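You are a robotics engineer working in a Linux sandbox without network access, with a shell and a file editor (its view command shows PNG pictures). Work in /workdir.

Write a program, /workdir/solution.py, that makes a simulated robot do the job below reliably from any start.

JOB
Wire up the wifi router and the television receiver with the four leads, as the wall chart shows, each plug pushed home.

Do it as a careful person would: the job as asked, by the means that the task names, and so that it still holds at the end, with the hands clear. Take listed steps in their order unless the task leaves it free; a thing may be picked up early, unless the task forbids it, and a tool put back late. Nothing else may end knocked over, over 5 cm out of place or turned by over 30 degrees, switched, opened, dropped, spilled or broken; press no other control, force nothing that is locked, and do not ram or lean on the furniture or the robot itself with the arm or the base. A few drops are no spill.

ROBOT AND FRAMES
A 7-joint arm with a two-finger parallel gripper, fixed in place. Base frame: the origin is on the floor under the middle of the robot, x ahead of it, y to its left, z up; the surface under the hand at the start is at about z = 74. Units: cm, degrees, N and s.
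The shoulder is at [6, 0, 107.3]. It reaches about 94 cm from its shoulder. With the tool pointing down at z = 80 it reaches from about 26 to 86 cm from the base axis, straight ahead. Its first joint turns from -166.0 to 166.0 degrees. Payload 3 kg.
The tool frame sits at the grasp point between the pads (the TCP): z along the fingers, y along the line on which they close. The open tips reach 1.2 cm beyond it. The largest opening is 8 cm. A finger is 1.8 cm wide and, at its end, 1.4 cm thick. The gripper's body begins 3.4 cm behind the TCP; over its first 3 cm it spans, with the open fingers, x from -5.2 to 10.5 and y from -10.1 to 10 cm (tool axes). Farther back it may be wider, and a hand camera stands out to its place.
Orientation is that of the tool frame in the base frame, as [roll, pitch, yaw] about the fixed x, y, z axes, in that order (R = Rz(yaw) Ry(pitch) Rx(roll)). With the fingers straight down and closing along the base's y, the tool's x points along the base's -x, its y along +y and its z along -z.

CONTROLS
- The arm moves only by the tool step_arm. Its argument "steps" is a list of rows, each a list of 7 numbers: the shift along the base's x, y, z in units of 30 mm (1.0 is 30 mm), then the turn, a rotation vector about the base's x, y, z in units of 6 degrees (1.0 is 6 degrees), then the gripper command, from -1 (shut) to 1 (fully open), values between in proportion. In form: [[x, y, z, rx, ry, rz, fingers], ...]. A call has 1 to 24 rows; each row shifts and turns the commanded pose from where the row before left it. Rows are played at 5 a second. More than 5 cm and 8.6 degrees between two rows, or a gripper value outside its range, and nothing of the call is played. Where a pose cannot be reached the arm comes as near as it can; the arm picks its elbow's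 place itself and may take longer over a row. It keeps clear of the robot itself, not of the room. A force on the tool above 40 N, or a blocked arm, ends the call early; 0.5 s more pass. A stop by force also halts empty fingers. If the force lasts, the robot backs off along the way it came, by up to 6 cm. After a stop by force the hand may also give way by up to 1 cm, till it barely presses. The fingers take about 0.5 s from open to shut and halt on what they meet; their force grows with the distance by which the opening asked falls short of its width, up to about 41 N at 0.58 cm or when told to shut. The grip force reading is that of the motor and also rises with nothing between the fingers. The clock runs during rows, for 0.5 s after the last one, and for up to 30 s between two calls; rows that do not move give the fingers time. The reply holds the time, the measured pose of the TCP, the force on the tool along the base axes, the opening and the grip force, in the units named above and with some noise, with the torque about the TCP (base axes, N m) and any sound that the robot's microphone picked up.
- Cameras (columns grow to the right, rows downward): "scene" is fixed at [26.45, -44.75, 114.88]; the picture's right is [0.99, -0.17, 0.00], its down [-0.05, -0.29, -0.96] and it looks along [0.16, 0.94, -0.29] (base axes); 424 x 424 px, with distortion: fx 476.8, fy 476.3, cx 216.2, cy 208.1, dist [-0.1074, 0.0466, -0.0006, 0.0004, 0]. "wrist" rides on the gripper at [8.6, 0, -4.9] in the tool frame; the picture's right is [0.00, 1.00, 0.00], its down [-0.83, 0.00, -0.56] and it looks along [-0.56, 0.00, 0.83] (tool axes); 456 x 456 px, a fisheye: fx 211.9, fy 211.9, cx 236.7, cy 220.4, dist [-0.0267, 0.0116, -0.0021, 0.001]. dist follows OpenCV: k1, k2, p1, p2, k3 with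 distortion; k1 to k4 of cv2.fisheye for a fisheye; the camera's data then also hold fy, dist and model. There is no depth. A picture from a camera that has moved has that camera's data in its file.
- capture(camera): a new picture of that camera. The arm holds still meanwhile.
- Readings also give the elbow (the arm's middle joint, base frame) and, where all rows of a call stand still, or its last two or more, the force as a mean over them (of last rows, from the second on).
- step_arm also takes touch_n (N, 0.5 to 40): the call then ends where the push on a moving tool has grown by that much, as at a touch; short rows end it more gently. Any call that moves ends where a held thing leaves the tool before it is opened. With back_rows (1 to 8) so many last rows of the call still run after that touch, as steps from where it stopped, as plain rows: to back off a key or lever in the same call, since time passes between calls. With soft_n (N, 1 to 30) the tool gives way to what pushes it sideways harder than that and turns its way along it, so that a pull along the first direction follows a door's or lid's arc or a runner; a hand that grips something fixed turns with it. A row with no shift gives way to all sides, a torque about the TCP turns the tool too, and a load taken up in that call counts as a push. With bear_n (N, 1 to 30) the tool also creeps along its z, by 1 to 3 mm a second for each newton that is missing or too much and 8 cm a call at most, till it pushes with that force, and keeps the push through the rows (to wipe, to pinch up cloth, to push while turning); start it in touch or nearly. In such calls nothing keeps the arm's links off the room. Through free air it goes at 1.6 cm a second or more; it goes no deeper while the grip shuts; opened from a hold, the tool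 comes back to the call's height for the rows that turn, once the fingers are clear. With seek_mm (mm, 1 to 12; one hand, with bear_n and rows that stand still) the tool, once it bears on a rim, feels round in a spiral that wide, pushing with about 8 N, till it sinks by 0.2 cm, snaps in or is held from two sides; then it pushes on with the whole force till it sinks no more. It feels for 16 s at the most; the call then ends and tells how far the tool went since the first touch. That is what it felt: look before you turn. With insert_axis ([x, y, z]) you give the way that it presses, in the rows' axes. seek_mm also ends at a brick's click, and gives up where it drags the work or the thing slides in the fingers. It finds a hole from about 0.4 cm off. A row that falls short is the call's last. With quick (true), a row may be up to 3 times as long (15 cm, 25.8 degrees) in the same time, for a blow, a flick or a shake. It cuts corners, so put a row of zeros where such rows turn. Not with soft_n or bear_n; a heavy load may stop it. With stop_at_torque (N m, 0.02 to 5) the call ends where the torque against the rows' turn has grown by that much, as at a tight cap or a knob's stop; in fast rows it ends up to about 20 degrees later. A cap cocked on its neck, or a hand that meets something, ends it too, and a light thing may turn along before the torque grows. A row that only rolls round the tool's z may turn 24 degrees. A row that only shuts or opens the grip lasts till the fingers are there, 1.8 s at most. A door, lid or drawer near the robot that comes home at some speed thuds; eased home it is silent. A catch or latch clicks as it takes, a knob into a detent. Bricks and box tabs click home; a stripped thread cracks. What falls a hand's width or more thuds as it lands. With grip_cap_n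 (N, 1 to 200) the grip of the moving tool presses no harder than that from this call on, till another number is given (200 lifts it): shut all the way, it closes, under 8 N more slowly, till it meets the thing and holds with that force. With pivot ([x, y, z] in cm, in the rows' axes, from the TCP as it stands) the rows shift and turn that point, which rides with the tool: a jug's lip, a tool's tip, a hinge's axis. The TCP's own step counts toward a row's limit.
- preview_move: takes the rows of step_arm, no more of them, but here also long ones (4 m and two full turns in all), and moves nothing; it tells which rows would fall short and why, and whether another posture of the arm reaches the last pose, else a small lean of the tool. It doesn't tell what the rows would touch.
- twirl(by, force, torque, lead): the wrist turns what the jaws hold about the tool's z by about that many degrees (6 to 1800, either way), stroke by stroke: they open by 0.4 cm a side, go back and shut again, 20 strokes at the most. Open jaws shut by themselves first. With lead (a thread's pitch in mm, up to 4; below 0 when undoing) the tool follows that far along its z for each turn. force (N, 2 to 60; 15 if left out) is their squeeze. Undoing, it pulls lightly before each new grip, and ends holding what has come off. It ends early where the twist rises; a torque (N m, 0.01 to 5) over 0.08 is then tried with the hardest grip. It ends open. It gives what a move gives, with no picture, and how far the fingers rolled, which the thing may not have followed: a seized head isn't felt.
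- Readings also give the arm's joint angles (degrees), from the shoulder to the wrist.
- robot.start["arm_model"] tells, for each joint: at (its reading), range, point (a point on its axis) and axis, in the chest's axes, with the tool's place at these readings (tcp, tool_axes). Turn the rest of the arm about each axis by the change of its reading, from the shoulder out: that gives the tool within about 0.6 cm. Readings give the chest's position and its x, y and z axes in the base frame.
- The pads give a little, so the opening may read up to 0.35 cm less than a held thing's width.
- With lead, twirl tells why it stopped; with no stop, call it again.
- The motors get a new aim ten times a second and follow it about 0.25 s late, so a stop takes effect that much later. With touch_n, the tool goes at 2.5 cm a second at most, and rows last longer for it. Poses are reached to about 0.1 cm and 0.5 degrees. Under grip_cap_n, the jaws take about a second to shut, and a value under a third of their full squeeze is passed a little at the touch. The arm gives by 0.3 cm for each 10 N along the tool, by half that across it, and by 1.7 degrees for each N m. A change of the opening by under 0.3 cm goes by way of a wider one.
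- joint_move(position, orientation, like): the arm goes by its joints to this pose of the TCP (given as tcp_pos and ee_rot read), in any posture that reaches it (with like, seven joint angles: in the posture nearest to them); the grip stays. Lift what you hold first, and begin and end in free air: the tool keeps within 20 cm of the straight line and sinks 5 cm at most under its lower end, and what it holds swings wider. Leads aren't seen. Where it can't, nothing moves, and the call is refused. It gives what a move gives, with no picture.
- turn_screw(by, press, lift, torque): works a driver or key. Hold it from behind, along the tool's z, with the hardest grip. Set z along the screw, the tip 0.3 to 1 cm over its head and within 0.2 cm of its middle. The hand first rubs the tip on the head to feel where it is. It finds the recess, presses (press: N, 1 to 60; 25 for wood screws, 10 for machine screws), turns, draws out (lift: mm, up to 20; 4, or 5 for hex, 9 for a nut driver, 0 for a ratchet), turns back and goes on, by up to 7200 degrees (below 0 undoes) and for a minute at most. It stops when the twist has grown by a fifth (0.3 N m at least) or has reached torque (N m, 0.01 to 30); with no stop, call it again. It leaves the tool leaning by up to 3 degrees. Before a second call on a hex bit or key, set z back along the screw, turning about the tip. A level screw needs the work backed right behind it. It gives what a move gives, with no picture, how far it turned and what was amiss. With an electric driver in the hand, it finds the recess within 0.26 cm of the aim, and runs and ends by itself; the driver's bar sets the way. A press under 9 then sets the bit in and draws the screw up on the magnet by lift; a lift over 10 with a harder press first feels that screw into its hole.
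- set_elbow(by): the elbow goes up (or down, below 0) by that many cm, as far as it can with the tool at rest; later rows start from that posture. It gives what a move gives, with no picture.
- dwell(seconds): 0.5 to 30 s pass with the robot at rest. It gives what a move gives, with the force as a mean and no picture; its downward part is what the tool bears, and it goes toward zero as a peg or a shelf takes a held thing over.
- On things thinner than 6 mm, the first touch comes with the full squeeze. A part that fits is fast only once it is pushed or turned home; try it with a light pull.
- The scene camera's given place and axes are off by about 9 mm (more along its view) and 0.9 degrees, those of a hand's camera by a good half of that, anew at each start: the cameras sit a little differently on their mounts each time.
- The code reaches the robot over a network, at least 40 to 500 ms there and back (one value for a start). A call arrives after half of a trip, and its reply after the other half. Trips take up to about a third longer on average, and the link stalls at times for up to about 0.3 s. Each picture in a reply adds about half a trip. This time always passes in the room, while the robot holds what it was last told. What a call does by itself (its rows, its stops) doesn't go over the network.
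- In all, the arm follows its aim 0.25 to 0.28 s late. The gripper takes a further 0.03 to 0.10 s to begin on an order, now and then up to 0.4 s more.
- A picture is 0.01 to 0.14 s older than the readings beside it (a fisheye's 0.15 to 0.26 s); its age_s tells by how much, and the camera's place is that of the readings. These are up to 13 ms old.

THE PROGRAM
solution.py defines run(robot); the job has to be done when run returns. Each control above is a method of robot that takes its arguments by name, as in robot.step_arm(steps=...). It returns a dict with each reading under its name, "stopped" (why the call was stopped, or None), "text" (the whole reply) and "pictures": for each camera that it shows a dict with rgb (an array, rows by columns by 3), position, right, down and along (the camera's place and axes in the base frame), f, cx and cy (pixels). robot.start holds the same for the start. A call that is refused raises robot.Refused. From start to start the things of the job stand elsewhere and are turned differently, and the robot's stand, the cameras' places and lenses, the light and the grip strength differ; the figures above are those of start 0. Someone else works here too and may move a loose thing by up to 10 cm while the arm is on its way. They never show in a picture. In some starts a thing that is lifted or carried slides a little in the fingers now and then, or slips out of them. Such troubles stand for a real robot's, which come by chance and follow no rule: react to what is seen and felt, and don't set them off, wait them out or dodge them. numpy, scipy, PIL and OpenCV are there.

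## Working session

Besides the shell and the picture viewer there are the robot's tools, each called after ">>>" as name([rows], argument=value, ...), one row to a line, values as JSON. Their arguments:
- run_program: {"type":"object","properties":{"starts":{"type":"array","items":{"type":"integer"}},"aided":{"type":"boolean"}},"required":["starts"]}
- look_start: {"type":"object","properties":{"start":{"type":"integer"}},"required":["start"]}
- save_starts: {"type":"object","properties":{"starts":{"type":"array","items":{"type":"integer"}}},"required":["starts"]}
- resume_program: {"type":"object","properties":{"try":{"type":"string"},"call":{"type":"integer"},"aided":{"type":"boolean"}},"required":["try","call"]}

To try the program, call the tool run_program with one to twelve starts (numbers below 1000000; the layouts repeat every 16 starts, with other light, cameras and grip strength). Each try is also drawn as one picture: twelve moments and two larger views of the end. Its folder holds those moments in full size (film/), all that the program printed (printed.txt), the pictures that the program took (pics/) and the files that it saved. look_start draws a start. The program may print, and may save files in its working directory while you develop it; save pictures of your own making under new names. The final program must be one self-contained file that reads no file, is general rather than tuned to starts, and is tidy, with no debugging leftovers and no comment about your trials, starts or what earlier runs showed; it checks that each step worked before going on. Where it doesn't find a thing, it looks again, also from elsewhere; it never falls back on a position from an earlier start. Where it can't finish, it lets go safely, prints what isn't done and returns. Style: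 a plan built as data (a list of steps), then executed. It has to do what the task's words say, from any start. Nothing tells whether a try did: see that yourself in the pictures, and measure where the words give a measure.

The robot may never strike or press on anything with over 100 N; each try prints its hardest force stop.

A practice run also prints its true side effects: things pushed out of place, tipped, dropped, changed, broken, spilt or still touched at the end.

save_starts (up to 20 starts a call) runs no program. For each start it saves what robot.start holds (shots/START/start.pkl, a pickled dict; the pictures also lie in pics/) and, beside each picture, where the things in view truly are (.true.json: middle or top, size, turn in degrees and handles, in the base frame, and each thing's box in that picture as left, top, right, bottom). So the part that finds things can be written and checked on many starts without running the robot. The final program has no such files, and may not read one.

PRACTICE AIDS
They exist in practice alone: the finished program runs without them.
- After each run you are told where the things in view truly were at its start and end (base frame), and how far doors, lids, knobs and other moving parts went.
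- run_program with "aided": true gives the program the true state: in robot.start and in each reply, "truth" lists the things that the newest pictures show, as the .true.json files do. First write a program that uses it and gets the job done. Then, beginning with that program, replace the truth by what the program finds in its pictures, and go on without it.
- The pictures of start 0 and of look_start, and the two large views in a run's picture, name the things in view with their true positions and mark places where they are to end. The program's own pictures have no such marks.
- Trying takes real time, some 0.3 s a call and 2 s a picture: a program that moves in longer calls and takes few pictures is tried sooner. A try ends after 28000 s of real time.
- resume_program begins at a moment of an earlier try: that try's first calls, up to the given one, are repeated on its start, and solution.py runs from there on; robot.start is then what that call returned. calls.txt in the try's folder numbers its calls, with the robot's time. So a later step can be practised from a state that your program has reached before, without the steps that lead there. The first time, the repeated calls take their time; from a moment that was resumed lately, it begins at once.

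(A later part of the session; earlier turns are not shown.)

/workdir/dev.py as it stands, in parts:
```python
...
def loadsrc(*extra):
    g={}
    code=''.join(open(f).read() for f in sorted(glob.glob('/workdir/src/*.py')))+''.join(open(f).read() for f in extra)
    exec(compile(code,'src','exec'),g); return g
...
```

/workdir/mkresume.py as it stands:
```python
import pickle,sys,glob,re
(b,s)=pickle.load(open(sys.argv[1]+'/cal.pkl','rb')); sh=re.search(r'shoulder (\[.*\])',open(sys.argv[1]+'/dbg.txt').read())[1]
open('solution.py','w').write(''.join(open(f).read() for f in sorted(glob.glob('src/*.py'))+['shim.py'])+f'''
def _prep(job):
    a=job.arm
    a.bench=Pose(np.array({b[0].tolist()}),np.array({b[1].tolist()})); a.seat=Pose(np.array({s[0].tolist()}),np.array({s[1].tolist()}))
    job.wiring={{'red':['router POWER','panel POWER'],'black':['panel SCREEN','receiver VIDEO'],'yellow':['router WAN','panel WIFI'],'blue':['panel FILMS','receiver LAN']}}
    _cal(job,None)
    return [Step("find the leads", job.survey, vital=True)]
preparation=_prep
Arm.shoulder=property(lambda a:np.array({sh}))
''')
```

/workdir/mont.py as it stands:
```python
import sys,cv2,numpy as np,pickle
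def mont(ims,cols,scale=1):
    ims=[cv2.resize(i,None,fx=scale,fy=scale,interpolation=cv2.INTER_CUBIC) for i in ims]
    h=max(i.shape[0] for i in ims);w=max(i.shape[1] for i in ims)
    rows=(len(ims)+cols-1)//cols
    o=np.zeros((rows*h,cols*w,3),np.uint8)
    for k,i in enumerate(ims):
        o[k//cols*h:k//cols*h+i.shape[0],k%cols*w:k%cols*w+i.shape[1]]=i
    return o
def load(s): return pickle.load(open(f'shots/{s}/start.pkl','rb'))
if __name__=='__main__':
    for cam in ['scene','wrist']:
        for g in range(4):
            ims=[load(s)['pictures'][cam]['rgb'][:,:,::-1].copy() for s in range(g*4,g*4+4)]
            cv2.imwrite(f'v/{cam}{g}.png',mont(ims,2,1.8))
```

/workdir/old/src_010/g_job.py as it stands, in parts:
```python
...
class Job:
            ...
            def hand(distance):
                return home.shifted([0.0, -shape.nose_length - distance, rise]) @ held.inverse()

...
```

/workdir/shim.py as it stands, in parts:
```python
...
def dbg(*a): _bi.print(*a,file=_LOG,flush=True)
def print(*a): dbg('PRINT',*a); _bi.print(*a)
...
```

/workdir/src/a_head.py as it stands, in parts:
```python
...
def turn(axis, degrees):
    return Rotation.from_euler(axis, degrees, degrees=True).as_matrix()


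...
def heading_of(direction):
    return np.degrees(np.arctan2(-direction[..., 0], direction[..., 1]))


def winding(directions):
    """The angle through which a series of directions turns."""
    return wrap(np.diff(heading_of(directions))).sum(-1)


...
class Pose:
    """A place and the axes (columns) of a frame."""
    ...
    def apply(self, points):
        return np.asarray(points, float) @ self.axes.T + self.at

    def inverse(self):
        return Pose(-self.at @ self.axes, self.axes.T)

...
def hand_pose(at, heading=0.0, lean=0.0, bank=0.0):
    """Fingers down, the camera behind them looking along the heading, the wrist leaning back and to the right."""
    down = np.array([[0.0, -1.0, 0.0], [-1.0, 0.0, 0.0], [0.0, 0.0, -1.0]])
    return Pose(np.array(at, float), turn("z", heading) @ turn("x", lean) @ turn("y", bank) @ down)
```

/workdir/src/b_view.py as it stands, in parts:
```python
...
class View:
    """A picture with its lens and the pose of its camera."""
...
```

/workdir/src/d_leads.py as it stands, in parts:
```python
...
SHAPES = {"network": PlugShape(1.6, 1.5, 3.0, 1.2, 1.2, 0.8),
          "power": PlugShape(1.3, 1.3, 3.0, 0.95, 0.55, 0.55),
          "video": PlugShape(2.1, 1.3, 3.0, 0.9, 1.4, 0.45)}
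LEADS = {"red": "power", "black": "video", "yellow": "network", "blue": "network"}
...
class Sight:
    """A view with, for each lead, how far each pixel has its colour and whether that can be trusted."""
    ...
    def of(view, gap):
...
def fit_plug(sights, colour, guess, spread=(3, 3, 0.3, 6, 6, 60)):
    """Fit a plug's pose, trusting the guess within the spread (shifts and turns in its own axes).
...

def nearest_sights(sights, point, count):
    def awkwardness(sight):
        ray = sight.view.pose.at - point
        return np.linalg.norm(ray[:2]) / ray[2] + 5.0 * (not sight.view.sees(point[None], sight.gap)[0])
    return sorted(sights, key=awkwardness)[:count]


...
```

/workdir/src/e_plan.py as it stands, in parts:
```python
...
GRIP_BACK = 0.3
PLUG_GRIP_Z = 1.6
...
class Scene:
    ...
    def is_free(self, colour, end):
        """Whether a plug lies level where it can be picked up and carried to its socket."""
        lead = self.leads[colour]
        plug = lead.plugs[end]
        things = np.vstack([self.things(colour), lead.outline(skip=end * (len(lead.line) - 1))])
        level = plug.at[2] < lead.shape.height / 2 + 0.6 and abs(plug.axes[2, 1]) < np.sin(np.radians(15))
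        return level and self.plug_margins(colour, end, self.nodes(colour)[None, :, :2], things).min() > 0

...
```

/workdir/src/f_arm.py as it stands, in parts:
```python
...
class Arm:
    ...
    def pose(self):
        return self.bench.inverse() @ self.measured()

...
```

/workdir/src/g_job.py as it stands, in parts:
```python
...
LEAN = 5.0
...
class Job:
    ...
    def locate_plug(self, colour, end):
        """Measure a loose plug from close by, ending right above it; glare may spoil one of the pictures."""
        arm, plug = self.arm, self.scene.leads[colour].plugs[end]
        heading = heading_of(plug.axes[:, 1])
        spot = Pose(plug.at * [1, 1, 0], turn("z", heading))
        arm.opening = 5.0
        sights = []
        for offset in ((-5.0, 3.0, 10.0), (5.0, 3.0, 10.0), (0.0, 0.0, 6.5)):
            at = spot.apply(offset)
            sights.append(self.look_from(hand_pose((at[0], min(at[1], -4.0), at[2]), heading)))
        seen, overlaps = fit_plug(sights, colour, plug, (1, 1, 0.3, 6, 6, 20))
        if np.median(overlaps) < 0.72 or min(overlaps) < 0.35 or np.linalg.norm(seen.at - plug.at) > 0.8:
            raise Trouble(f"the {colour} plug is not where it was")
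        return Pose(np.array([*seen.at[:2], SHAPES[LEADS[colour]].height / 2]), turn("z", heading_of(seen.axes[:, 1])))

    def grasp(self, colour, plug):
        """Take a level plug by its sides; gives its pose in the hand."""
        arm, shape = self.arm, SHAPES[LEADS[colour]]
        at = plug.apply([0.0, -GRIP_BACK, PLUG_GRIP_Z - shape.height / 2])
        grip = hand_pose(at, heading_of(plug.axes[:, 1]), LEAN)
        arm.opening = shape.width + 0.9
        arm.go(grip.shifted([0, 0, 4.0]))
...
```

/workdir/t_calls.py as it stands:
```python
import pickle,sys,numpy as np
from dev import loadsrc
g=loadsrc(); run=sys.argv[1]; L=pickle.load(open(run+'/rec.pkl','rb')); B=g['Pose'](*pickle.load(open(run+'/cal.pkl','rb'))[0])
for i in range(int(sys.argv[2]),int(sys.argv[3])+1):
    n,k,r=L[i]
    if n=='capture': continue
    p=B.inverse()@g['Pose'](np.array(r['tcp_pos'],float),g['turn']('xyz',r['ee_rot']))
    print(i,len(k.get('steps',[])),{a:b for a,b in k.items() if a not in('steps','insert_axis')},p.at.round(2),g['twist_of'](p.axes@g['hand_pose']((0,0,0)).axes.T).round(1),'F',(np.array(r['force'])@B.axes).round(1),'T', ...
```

```bash
cd /workdir && cat t_loc.py dev.py | head -90; cat > t_pitch.py <<'E'
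import pickle,sys,re,numpy as np,cv2
from dev import loadsrc
g=loadsrc(); globals().update({k:v for k,v in g.items() if not k.startswith('__')})
for run in sys.argv[1:]:
    try: L=pickle.load(open(run+'/rec.pkl','rb')); S=pickle.load(open(run+'/scenes.pkl','rb')); cal=pickle.load(open(run+'/cal.pkl','rb'))
    except Exception as e: print(run,e); continue
    B,seat=Pose(*cal[0]),Pose(*cal[1]); lines=open(run+'/dbg.txt').read().split('\n')
    def sight(i):
        r=L[i][2]; p=dict(r['pictures']['wrist']); p['rgb']=cv2.imdecode(p['rgb'],cv2.IMREAD_UNCHANGED)
        q=L[i-1][2]; hand=Pose(np.array(q['tcp_pos'],float),turn('xyz',q['ee_rot'])); v=View.of(p,hand); into=B.inverse()
        return Sight.of(replace(v,pose=into@v.pose@seat,hand=into@hand),q['finger_gap'])
    for k,l in enumerate(lines):
        m=re.match(r'\[(\d+) \d+s\] plug (\w+) (\d)',l)
        if not m: continue
        n,c,e=int(m[1]),m[2],int(m[3])
        nxt=[x for x in lines[k+1:k+5] if ' push ' in x or ' scene ' in x]
        if not nxt or ' push ' not in nxt[0]: continue
        sc=[s for i,s in S if i<n and isinstance(s,dict)][-1]; plug=Pose(*sc[c][1][e])
        caps=[i for i in range(n-6,n+1) if L[i][0]=='capture'][-3:]
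        seen,ov=fit_plug([sight(i) for i in caps],c,plug,(1,1,0.3,6,6,20))
        a=Rotation.from_matrix(seen.axes).as_euler('ZXY',degrees=True); a0=Rotation.from_matrix(plug.axes).as_euler('ZXY',degrees=True)
        d=eval(nxt[0][nxt[0].rindex('['):])
        print(run[5:],c,n,'%.1f %.1f %.2f %.1f'%(a0[1],a[1],seen.at[2]-SHAPES[LEADS[c]].height/2,a[2]),'%.2f'%min(ov),*d,'True True' in nxt[0],flush=True)
E
(python t_pitch.py runs/013_* runs/018* > v/pitch1.txt 2>&1 &) ; python t_pitch.py runs/015_* runs/017* > v/pitch2.txt 2>&1; sleep 20; cat v/pitch1.txt v/pitch2.txt | wc -l; cat v/pitch1.txt v/pitch2.txt | sort -k5 -g | awk 'NR<25 || ($5>3) || ($11>0.12) || ($11<-0.15)'
```

```text
from t_plan import *
# t_loc.py run colour end scene_call... : redo the close look that followed those scenes
run,colour,end=sys.argv[1],sys.argv[2],int(sys.argv[3]); V,B=runviews(g,run); S={n:s for n,s in pickle.load(open(run+'/scenes.pkl','rb')) if isinstance(s,dict)}; ims=[]
for n in map(int,sys.argv[4:]):
    plug=Pose(*S[n][colour][1][end]); ks=[k for k in V if k>n][:3]; sights=[Sight.of(*V[k][:2]) for k in ks]
    seen,ov=fit_plug(sights,colour,plug,(1,1,.3,6,6,20))
    each=[round(float(np.minimum(a,o.mask).sum()/(np.maximum(a,o.mask).sum()+20)),2) for o in (Outline(s,colour,seen) for s in sights) for a in [o.drawn(seen)]]
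    print(n,ks,plug.at.round(1),ang(g,plug),seen.at.round(1),ang(g,seen),np.round(ov,2),each)
    for s in sights:
        o=Outline(s,colour,seen); c=np.linspace(-3.6,3.6,190); plane=grid(c,c,o.range).transpose(1,0,2)[::-1,::-1]
        m,t=s.mask(colour,o.eye+plane@o.axes.T); ims+=[drawfit(g,s,colour,seen,190),np.dstack([m*255,m*255,np.maximum(m*255,~t*120)]).astype(np.uint8)]
cv2.imwrite('v/a.png',mont(ims,6))
import glob,json,sys,pickle,io,contextlib
from mont import mont
def loadsrc(*extra):
    g={}
    code=''.join(open(f).read() for f in sorted(glob.glob('/workdir/src/*.py')))+''.join(open(f).read() for f in extra)
    exec(compile(code,'src','exec'),g); return g
import cv2,numpy as np
def loadrec(path):
    L=pickle.load(open(path+'/rec.pkl','rb'))
    for _,_,r in L:
        for p in r['pictures'].values(): p['rgb']=cv2.imdecode(p['rgb'],cv2.IMREAD_UNCHANGED)
    return L
class Replay:
    Refused=KeyError
    def __init__(s,L): s.L=L; s.i=0; s.start=L[0][2]
    def __getattr__(s,name):
        def call(**k):
            s.i+=1
            if s.i>=len(s.L): raise StopIteration
            assert s.L[s.i][0]==name,(s.i,name,s.L[s.i][0]); return s.L[s.i][2]
        return call
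def bgr(rgb,gain=1): return np.clip(rgb[:,:,::-1]*gain,0,255).astype(np.uint8).copy()
def loadviews(g,path):
    d=pickle.load(open(path+'/views.pkl','rb')); B=g['Pose'](*d['bench']); out=[]
    for v in d['views']:
        T=[(t['name'].split()[0],B.inverse().apply(t['centre']),None if t.get('yaw') is None else t['yaw']+45,t.get('tilt')) for t in v['truth'] or [] if 'plug' in t['name']]
        out.append((g['View'](v['rgb'].astype(np.float32),v['lens'],g['Pose'](*v['pose']),g['Pose'](*v['hand'])),v['gap'],T))
    return out
def drawfit(g,sight,colour,pose,size=220):
    o=g['Outline'](sight,colour,pose); c=np.linspace(-3.6,3.6,size); plane=g['grid'](c,c,o.range).transpose(1,0,2)[::-1,::-1]
    im=bgr(sight.view.sample(o.eye+plane@o.axes.T,how=cv2.INTER_CUBIC),1.5); d=o.distance(plane[...,:2],pose)
    im[abs(d)<3.6/size*.8]=(0,255,0); return im
def ang(g,p): return np.round(g['Rotation'].from_matrix(p.axes).as_euler('ZXY',degrees=True),1)
def runviews(g,run):
    """call index -> (view, gap, truth plugs, opening), and the bench"""
    L=loadrec(run); B,S=(g['Pose'](*p) for p in pickle.load(open(run+'/cal.pkl','rb'))); into=B.inverse(); out={}; last=L[0][2]
    for i,(n,k,r) in enumerate(L):
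        if n=='capture' and 'wrist' in r['pictures']:
            hand=into@g['Pose'](np.array(last['tcp_pos'],float),g['turn']('xyz',last['ee_rot'])); v=g['View'].of(r['pictures']['wrist'])
            T=[(t['name'].split()[0],into.apply(t['centre']),None if t.get('yaw') is None else t['yaw']+45,t.get('tilt')) for t in r.get('truth') or [] if 'plug' in t['name']]
            out[i]=(g['replace'](v,pose=into@v.pose@S,hand=hand),last['finger_gap'],T)
        elif 'tcp_pos' in r: last=r
    return out,B
def surveys(V):
    """groups of 7 survey call indices"""
    ks=[k for k,(v,gap,T) in V.items() if gap>7.5 and 13<v.hand.at[2]<18 and (abs(v.hand.at[1]+5)<.6 or abs(v.hand.at[1]+19)<.6) and k>20]
    return [ks[i:i+7] for i in range(0,len(ks),7)]
188
runs/013_start54 [Errno 2] No such file or directory: 'runs/013_start54/rec.pkl'
runs/013_start59 [Errno 2] No such file or directory: 'runs/013_start59/rec.pkl'
018_start91 black 103 -14.8 -17.7 0.15 5.5 0.88 0.01 -0.32 0.2 False
018_start91 black 200 -11.8 -12.6 0.27 -29.6 0.85 0.02 -0.15 0.17 True
015_start33 yellow 266 -3.8 -8.0 0.16 -1.2 0.91 -0.02 0.01 -0.0 True
013_start31 yellow 199 -1.1 -5.6 0.02 -0.1 0.91 0.1 0.0 0.02 True
013_start36 blue 266 2.5 -5.5 0.01 1.6 0.86 -0.03 0.09 0.03 True
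013_start37 black 105 -2.3 -4.9 -0.08 2.0 0.88 -0.02 0.11 0.05 True
015_start75 black 129 -2.4 -4.0 -0.20 -5.6 0.85 0.03 0.1 0.01 True
015_start50 black 74 2.5 -3.6 -0.16 3.1 0.88 -0.09 0.17 -0.14 True
013_start37 yellow 221 -0.8 -3.5 0.00 -0.1 0.91 -0.0 0.01 -0.0 True
013_start39 black 107 1.2 -3.4 -0.17 3.7 0.88 -0.03 0.19 0.0 True
015_start91 black 174 0.8 -3.4 -0.13 -6.9 0.89 0.07 0.14 0.01 True
013_start17 black 43 0.3 -3.3 -0.22 6.7 0.88 0.11 0.22 0.08 True
015_start75 black 159 0.1 -3.3 -0.19 -15.0 0.88 0.1 0.08 -0.09 True
015_start33 black 96 2.8 -3.2 -0.14 -6.7 0.90 0.04 0.1 -0.13 True
015_start45 black 96 4.0 -3.2 -0.13 3.7 0.89 0.06 0.16 0.01 True
015_start58 blue 234 1.5 -3.2 -0.03 -2.6 0.86 -0.0 0.04 0.03 True
013_start32 black 105 0.2 -3.1 -0.16 5.1 0.89 -0.04 0.2 -0.02 True
013_start40 yellow 289 -0.5 -3.1 0.00 -0.9 0.84 0.06 -0.6 -0.11 False
015_start33 black 43 1.2 -3.1 -0.13 8.1 0.88 0.02 0.3 -0.04 True
013_start40 black 119 1.6 -3.0 -0.13 -7.1 0.89 0.05 0.16 -0.01 True
015_start45 black 43 0.1 -3.0 -0.12 3.3 0.89 0.01 0.24 -0.04 True
015_start91 blue 756 3.3 -3.0 -0.03 -1.5 0.86 0.04 0.05 0.01 True
015_start75 red 74 1.3 -2.1 -0.04 -0.0 0.89 0.07 0.0 0.15 True
```

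```bash
cd /workdir && cat v/pitch1.txt v/pitch2.txt | grep -v Errno > v/pitch.txt; python - <<'E'
import numpy as np
R=[l.split() for l in open('/workdir/v/pitch.txt')]
for c in ('red','black','yellow','blue'):
    A=np.array([[float(x) for x in r[3:11]] for r in R if r[1]==c])
    print(c,len(A),'survey pitch',A[:,0].mean().round(1),A[:,0].std().round(1),'close pitch',A[:,1].mean().round(1),A[:,1].std().round(1),A[:,1].min(),A[:,1].max(),'z',A[:,2].mean().round(2),A[:,2].std().round(2),'d',A[:,5:].mean(0).round(2),A[:,5:].std(0).round(2))
for r in sorted(R,key=lambda r:-abs(float(r[4])))[:14]: print(*r)
E
grep -n "push" runs/015_start75/dbg.txt runs/015_start33/dbg.txt runs/013_start40/dbg.txt
```

```text
red 44 survey pitch 0.3 0.9 close pitch -1.6 0.5 -2.8 -0.7 z -0.04 0.03 d [ 0.01 -0.    0.  ] [0.07 0.05 0.05]
black 47 survey pitch 0.1 3.2 close pitch -3.0 2.8 -17.7 1.6 z -0.13 0.08 d [ 0.01  0.13 -0.01] [0.06 0.1  0.06]
yellow 47 survey pitch 1.4 1.6 close pitch -0.9 1.6 -8.0 0.9 z -0.01 0.04 d [ 0.   -0.01 -0.01] [0.06 0.1  0.05]
blue 48 survey pitch 2.0 2.5 close pitch -1.8 0.7 -5.5 -0.7 z -0.04 0.03 d [0.02 0.08 0.  ] [0.05 0.05 0.04]
018_start91 black 103 -14.8 -17.7 0.15 5.5 0.88 0.01 -0.32 0.2 False
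018_start91 black 200 -11.8 -12.6 0.27 -29.6 0.85 0.02 -0.15 0.17 True
015_start33 yellow 266 -3.8 -8.0 0.16 -1.2 0.91 -0.02 0.01 -0.0 True
013_start31 yellow 199 -1.1 -5.6 0.02 -0.1 0.91 0.1 0.0 0.02 True
013_start36 blue 266 2.5 -5.5 0.01 1.6 0.86 -0.03 0.09 0.03 True
013_start37 black 105 -2.3 -4.9 -0.08 2.0 0.88 -0.02 0.11 0.05 True
015_start75 black 129 -2.4 -4.0 -0.20 -5.6 0.85 0.03 0.1 0.01 True
015_start50 black 74 2.5 -3.6 -0.16 3.1 0.88 -0.09 0.17 -0.14 True
013_start37 yellow 221 -0.8 -3.5 0.00 -0.1 0.91 -0.0 0.01 -0.0 True
013_start39 black 107 1.2 -3.4 -0.17 3.7 0.88 -0.03 0.19 0.0 True
015_start91 black 174 0.8 -3.4 -0.13 -6.9 0.89 0.07 0.14 0.01 True
013_start17 black 43 0.3 -3.3 -0.22 6.7 0.88 0.11 0.22 0.08 True
015_start75 black 159 0.1 -3.3 -0.19 -15.0 0.88 0.1 0.08 -0.09 True
015_start33 black 96 2.8 -3.2 -0.14 -6.7 0.90 0.04 0.1 -0.13 True
runs/015_start75/dbg.txt:4:[51 100s] push panel POWER True True 1.18 [0.05, 0.0, -0.05]
runs/015_start75/dbg.txt:7:[82 162s] push router POWER True True 1.2 [0.07, 0.0, 0.15]
runs/015_start75/dbg.txt:13:[137 280s] push receiver VIDEO True True 2.01 [0.03, 0.1, 0.01]
runs/015_start75/dbg.txt:16:[167 340s] push panel SCREEN True True 2.0 [0.1, 0.08, -0.09]
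runs/015_start75/dbg.txt:19:[201 428s] push router WAN True True 1.49 [0.02, 0.0, 0.0]
runs/015_start75/dbg.txt:35:[327 708s] push panel WIFI True True 1.53 [0.09, -0.05, 0.02]
runs/015_start75/dbg.txt:38:[349 755s] push router WAN True False 1.53 [0.07, -0.03, 0.05]
runs/015_start75/dbg.txt:41:[381 823s] push panel FILMS True True 1.51 [0.09, 0.12, -0.02]
runs/015_start75/dbg.txt:50:[459 990s] push receiver LAN True True 1.53 [0.06, 0.14, 0.03]
runs/015_start75/dbg.txt:53:[480 1035s] push panel FILMS True False 1.51 [0.03, -0.03, 0.08]
runs/015_start33/dbg.txt:4:[51 95s] push panel SCREEN True True 2.0 [0.02, 0.3, -0.04]
runs/015_start33/dbg.txt:10:[104 198s] push receiver VIDEO True True 1.97 [0.04, 0.1, -0.13]
runs/015_start33/dbg.txt:13:[126 244s] push panel SCREEN True False 2.0 [-0.04, -0.01, 0.07]
runs/015_start33/dbg.txt:16:[157 303s] push router POWER True True 1.19 [0.03, 0.04, -0.03]
runs/015_start33/dbg.txt:19:[188 362s] push panel POWER True True 1.2 [-0.01, 0.09, 0.05]
runs/015_start33/dbg.txt:25:[243 485s] push router WAN True True 1.48 [-0.0, 0.03, -0.05]
runs/015_start33/dbg.txt:28:[274 554s] push panel WIFI True True 1.52 [-0.02, 0.01, -0.0]
runs/015_start33/dbg.txt:31:[307 629s] push receiver LAN True True 1.5 [0.02, 0.11, -0.07]
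runs/015_start33/dbg.txt:34:[339 694s] push panel FILMS True True 1.51 [0.04, 0.21, -0.07]
runs/013_start40/dbg.txt:7:[74 166s] push receiver VIDEO True True 2.02 [0.07, 0.16, -0.07]
runs/013_start40/dbg.txt:13:[127 281s] push panel SCREEN True True 2.03 [0.05, 0.16, -0.01]
runs/013_start40/dbg.txt:16:[149 332s] push receiver VIDEO True False 2.02 [-0.0, 0.01, 0.05]
runs/013_start40/dbg.txt:19:[180 397s] push router POWER True True 1.21 [0.05, -0.0, 0.02]
runs/013_start40/dbg.txt:22:[211 462s] push panel POWER True True 1.22 [0.03, -0.07, 0.03]
runs/013_start40/dbg.txt:28:[266 596s] push router WAN True True 1.53 [0.02, -0.06, 0.04]
runs/013_start40/dbg.txt:31:[297 666s] push panel WIFI False False 1.49 [0.06, -0.6, -0.11]
runs/013_start40/dbg.txt:32:[302 680s] push panel WIFI False False 1.49 [0.05, -0.63, -0.13]
runs/013_start40/dbg.txt:33:[307 693s] push panel WIFI False False 1.49 [0.03, -0.6, -0.13]
runs/013_start40/dbg.txt:38:[341 768s] push panel WIFI True True 1.5 [0.05, -0.0, 0.02]
runs/013_start40/dbg.txt:41:[374 853s] push receiver LAN True True 1.53 [0.09, 0.06, -0.0]
runs/013_start40/dbg.txt:47:[427 968s] push panel FILMS True True 1.52 [0.02, 0.05, -0.06]
runs/013_start40/dbg.txt:50:[449 1019s] push receiver LAN True False 1.49 [-0.04, 0.01, 0.08]
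```

```bash
cd /workdir && cp -r src old/src_before_pitch && python - <<'E'
import re
p='src/g_job.py'; s=open(p).read()
old='''        return Pose(np.array([*seen.at[:2], SHAPES[LEADS[colour]].height / 2]), turn("z", heading_of(seen.axes[:, 1])))

    def grasp(self, colour, plug):
        """Take a level plug by its sides; gives its pose in the hand."""
        arm, shape = self.arm, SHAPES[LEADS[colour]]
        at = plug.apply([0.0, -GRIP_BACK, PLUG_GRIP_Z - shape.height / 2])
        grip = hand_pose(at, heading_of(plug.axes[:, 1]), LEAN)
'''
new='''        return resting_pose(seen, SHAPES[LEADS[colour]])

    def grasp(self, colour, plug):
        """Take a plug by its sides; gives its pose in the hand."""
        arm, shape = self.arm, SHAPES[LEADS[colour]]
        grip = plug @ hand_pose((0.0, -GRIP_BACK, PLUG_GRIP_Z - shape.height / 2), 0, LEAN)
'''
assert old in s; s=s.replace(old,new); open(p,'w').write(s)
p='src/d_leads.py'; s=open(p).read()
old='''def nearest_sights(sights, point, count):'''
new='''def resting_pose(seen, shape):
    """A plug's pose on the desk: flat, or on one end where it clearly slopes."""
    pitch = pitch_of(seen) if abs(pitch_of(seen)) > 9.0 else 0.0
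    axes = turn("z", heading_of(seen.axes[:, 1])) @ turn("x", pitch)
    return Pose(np.r_[seen.at[:2], np.abs(axes[2, 1:]) @ [shape.length / 2, shape.height / 2]], axes)


def nearest_sights(sights, point, count):'''
s=s.replace(old,new); open(p,'w').write(s)
p='src/a_head.py'; s=open(p).read()
old='''def winding(directions):'''
new='''def pitch_of(pose):
    return np.degrees(np.arcsin(pose.axes[2, 1]))


def winding(directions):'''
s=s.replace(old,new); open(p,'w').write(s)
p='src/e_plan.py'; s=open(p).read()
old='''        level = plug.at[2] < lead.shape.height / 2 + 0.6 and abs(plug.axes[2, 1]) < np.sin(np.radians(15))
        return level and'''
new='''        rests = plug.at[2] < lead.shape.height / 2 + 0.6 and -20.0 < pitch_of(plug) < 15.0
        return rests and'''
assert old in s; s=s.replace(old,new).replace("Whether a plug lies level where it can be","Whether a plug rests on the desk where it can be"); open(p,'w').write(s)
E
python mkresume.py runs/018_start91 && python -c "import ast;ast.parse(open('solution.py').read())"; sed -n 896,903p runs/018_start91/calls.txt
```

```text
896 1597.0 s capture
897 1599.5 s step_arm
898 1599.6 s capture
899 1602.1 s step_arm
900 1602.1 s capture
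901 1609.5 s step_arm
902 1609.6 s capture
903 1611.5 s step_arm
```

>>> resume_program(try="018_start91", call=900)

```text
start 91: the program ran to its end; ended at 1863 s after 144 calls; force stops 0; side effects: none; picture: runs/019_start91/film.png
truly, at the start (base frame, cm): yellow lead middle [46.6, 20.7, 74.3]; yellow plug middle [46.3, 35.1, 74.7], turned -50.0 degrees; yellow plug middle [63.0, 15.1, 74.7], turned -50.0 degrees; blue lead middle [21.5, 39.8, 74.3]; blue plug middle [16.0, 56.7, 74.7], turned -29.0 degrees; blue plug middle [38.8, 44.1, 74.7], turned -29.0 degrees; red lead middle [19.2, 43.4, 74.3]; red plug middle [23.4, 52.6, 74.6], turned -57.0 degrees; red plug middle [29.4, 43.4, 74.6], turned -57.0 degrees; black lead middle [36.2, 20.9, 74.3]; black plug middle [41.2, 29.9, 74.6], turned -62.0 degrees; black plug middle [46.4, 20.2, 74.7], turned -62.0 degrees
truly, at the end (base frame, cm): yellow lead middle [22.9, 50.6, 75.6]; yellow plug middle [22.9, 65.6, 77.6], turned -45.0 degrees; yellow plug middle [41.2, 47.3, 77.6], turned -45.0 degrees; blue lead middle [49.1, 22.4, 75.4]; blue plug middle [48.3, 40.2, 77.6], turned -45.0 degrees; blue plug middle [66.7, 21.8, 77.6], turned -45.0 degrees; red lead middle [28.1, 48.3, 76.2]; red plug middle [29.8, 58.5, 77.6], turned -45.0 degrees; red plug middle [37.6, 50.7, 77.6], turned -45.0 degrees; black lead middle [50.5, 26.4, 76.6]; black plug middle [59.5, 28.7, 77.6], turned 135.0 degrees; black plug middle [51.6, 36.5, 77.6], turned 135.0 degrees
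Done: all eight plugs are home.
```

```bash
cd /workdir && cut -c1-200 runs/019_start91/dbg.txt && python t_calls.py runs/019_start91 19 31 | cut -c1-150 && grep -n "resting_pose\|pitch_of" src/*.py
```

```text
bench [45.79, 44.79, 74.03] shoulder [3.6, -59.8]
[14 1619s] scene red IN IN | bla IN 26,-21,0.7/-112,-15,6 | yel IN IN | blu -35,-12,0.7/-2,-2,6 -6,-6,0.8/-26,2,14 ['yel>blu']
[20 1630s] plug black 1 [25.8, -20.8] -113.0 err None
[30 1656s] push receiver VIDEO True True 2.01 [0.04, -0.02, 0.06]
[48 1678s] scene red IN IN | bla IN IN | yel IN IN | blu -35,-12,0.6/-2,-2,6 -6,-6,0.7/-26,2,14 ['yel>blu']
   hindered blue 1 False move blue still_awkward [-1.5, -0.5, 8.7, 21.3, 5.4, -3.0]
[48 1678s] drag ('blue', [-18.5, -22.7, 0.3], 105, 0.3, 0.0, [19.3, -5.2])
[74 1727s] scene red IN IN | bla IN IN | yel IN IN | blu -25,-20,0.7/49,1,12 -3,-11,0.8/47,1,-1 []
[80 1736s] plug blue 1 [-3.0, -11.1] 47.0 err None
[91 1776s] push receiver LAN True True 1.53 [0.08, 0.12, -0.04]
[109 1798s] scene red IN IN | bla IN IN | yel IN IN | blu -5,-20,0.7/64,2,5 IN []
[115 1807s] plug blue 0 [-4.7, -20.3] 63.0 err None
[125 1835s] push panel FILMS True True 1.52 [0.02, 0.06, -0.02]
[143 1858s] scene red IN IN | bla IN IN | yel IN IN | blu IN IN []
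PRINT Done: all eight plugs are home.
19 5 {} [ 25.75 -20.64   6.48] [-1.000e-01 -1.000e-01 -1.121e+02] F [ 1.1 -0.4 -0.8] T [-0.02  0.01  0.01] 4.95 None
21 5 {} [ 25.83 -20.68   6.12] [  -8.3   12.5 -112.2] F [0.7 0.  0.5] T [ 0.01 -0.01 -0.01] 2.98 None
22 7 {'touch_n': 4.0} [ 25.85 -20.74   2.65] [  -8.3   12.5 -112.2] F [ 0.  -0.4  0.4] T [-0.01  0.05 -0.02] 2.98 None
23 8 {'touch_n': 4.0} [ 25.86 -20.76   2.09] [  -8.3   12.5 -112.2] F [-0.2  0.4  0. ] T [ 0.02  0.01 -0.01] 2.98 None
24 3 {} [ 25.86 -20.76   2.08] [  -8.3   12.5 -112.2] F [-0.1  0.3  0. ] T [ 0.01 -0.02 -0.02] 2.02 None
25 24 {'touch_n': 4.0} [21.01 -7.56  7.02] [ 4.9  0.2 -0.4] F [ 0.1 -0.2  0. ] T [ 0.   -0.01  0.  ] 2.01 None
26 1 {'touch_n': 4.0} [21.   -7.56  7.03] [ 4.9  0.2 -0.4] F [0.3 0.4 0. ] T [-0.01 -0.01 -0.01] 2.01 None
27 4 {'touch_n': 4.0} [21.06 -4.58  4.52] [5.3 0.2 0.1] F [0.1 0.5 0. ] T [-0.01 -0.01  0.  ] 2.01 None
28 6 {'touch_n': 4.0} [20.98 -3.38  4.52] [5.3 0.2 0.1] F [-0.4 -0.  -0.4] T [-0.01  0.03  0.  ] 2.01 None
29 5 {'touch_n': 2.5} [21.   -2.64  4.5 ] [5.2 0.1 0.1] F [ 0.4 -1.2 -0.6] T [-0.04  0.02 -0.01] 2.01 stopped in row 5: the force on the tool changed 
30 2 {'bear_n': 18.0, 'seek_mm': 4} [21.05 -1.78  4.63] [3.  0.1 0. ] F [-0.7 -0.4 -0.8] T [-0.08 -0.01 -0.02] 2.01 stopped in row 2: it sank and bear
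31 3 {} [21.05 -1.78  4.63] [3.  0.1 0. ] F [0.2 0.2 0.2] T [-0.07 -0.   -0.02] 2.9 None
src/a_head.py:82:def pitch_of(pose):
src/d_leads.py:303:def resting_pose(seen, shape):
src/d_leads.py:305:    pitch = pitch_of(seen) if abs(pitch_of(seen)) > 9.0 else 0.0
src/e_plan.py:147:        rests = plug.at[2] < lead.shape.height / 2 + 0.6 and -20.0 < pitch_of(plug) < 15.0
src/g_job.py:216:        return resting_pose(seen, SHAPES[LEADS[colour]])
```

```bash
cd /workdir && cat src/*.py shim.py > solution.py && python -c "import ast;ast.parse(open('solution.py').read())" && awk 'length>120{print FILENAME": "FNR}' src/*.py
```

```text
(no output)
```

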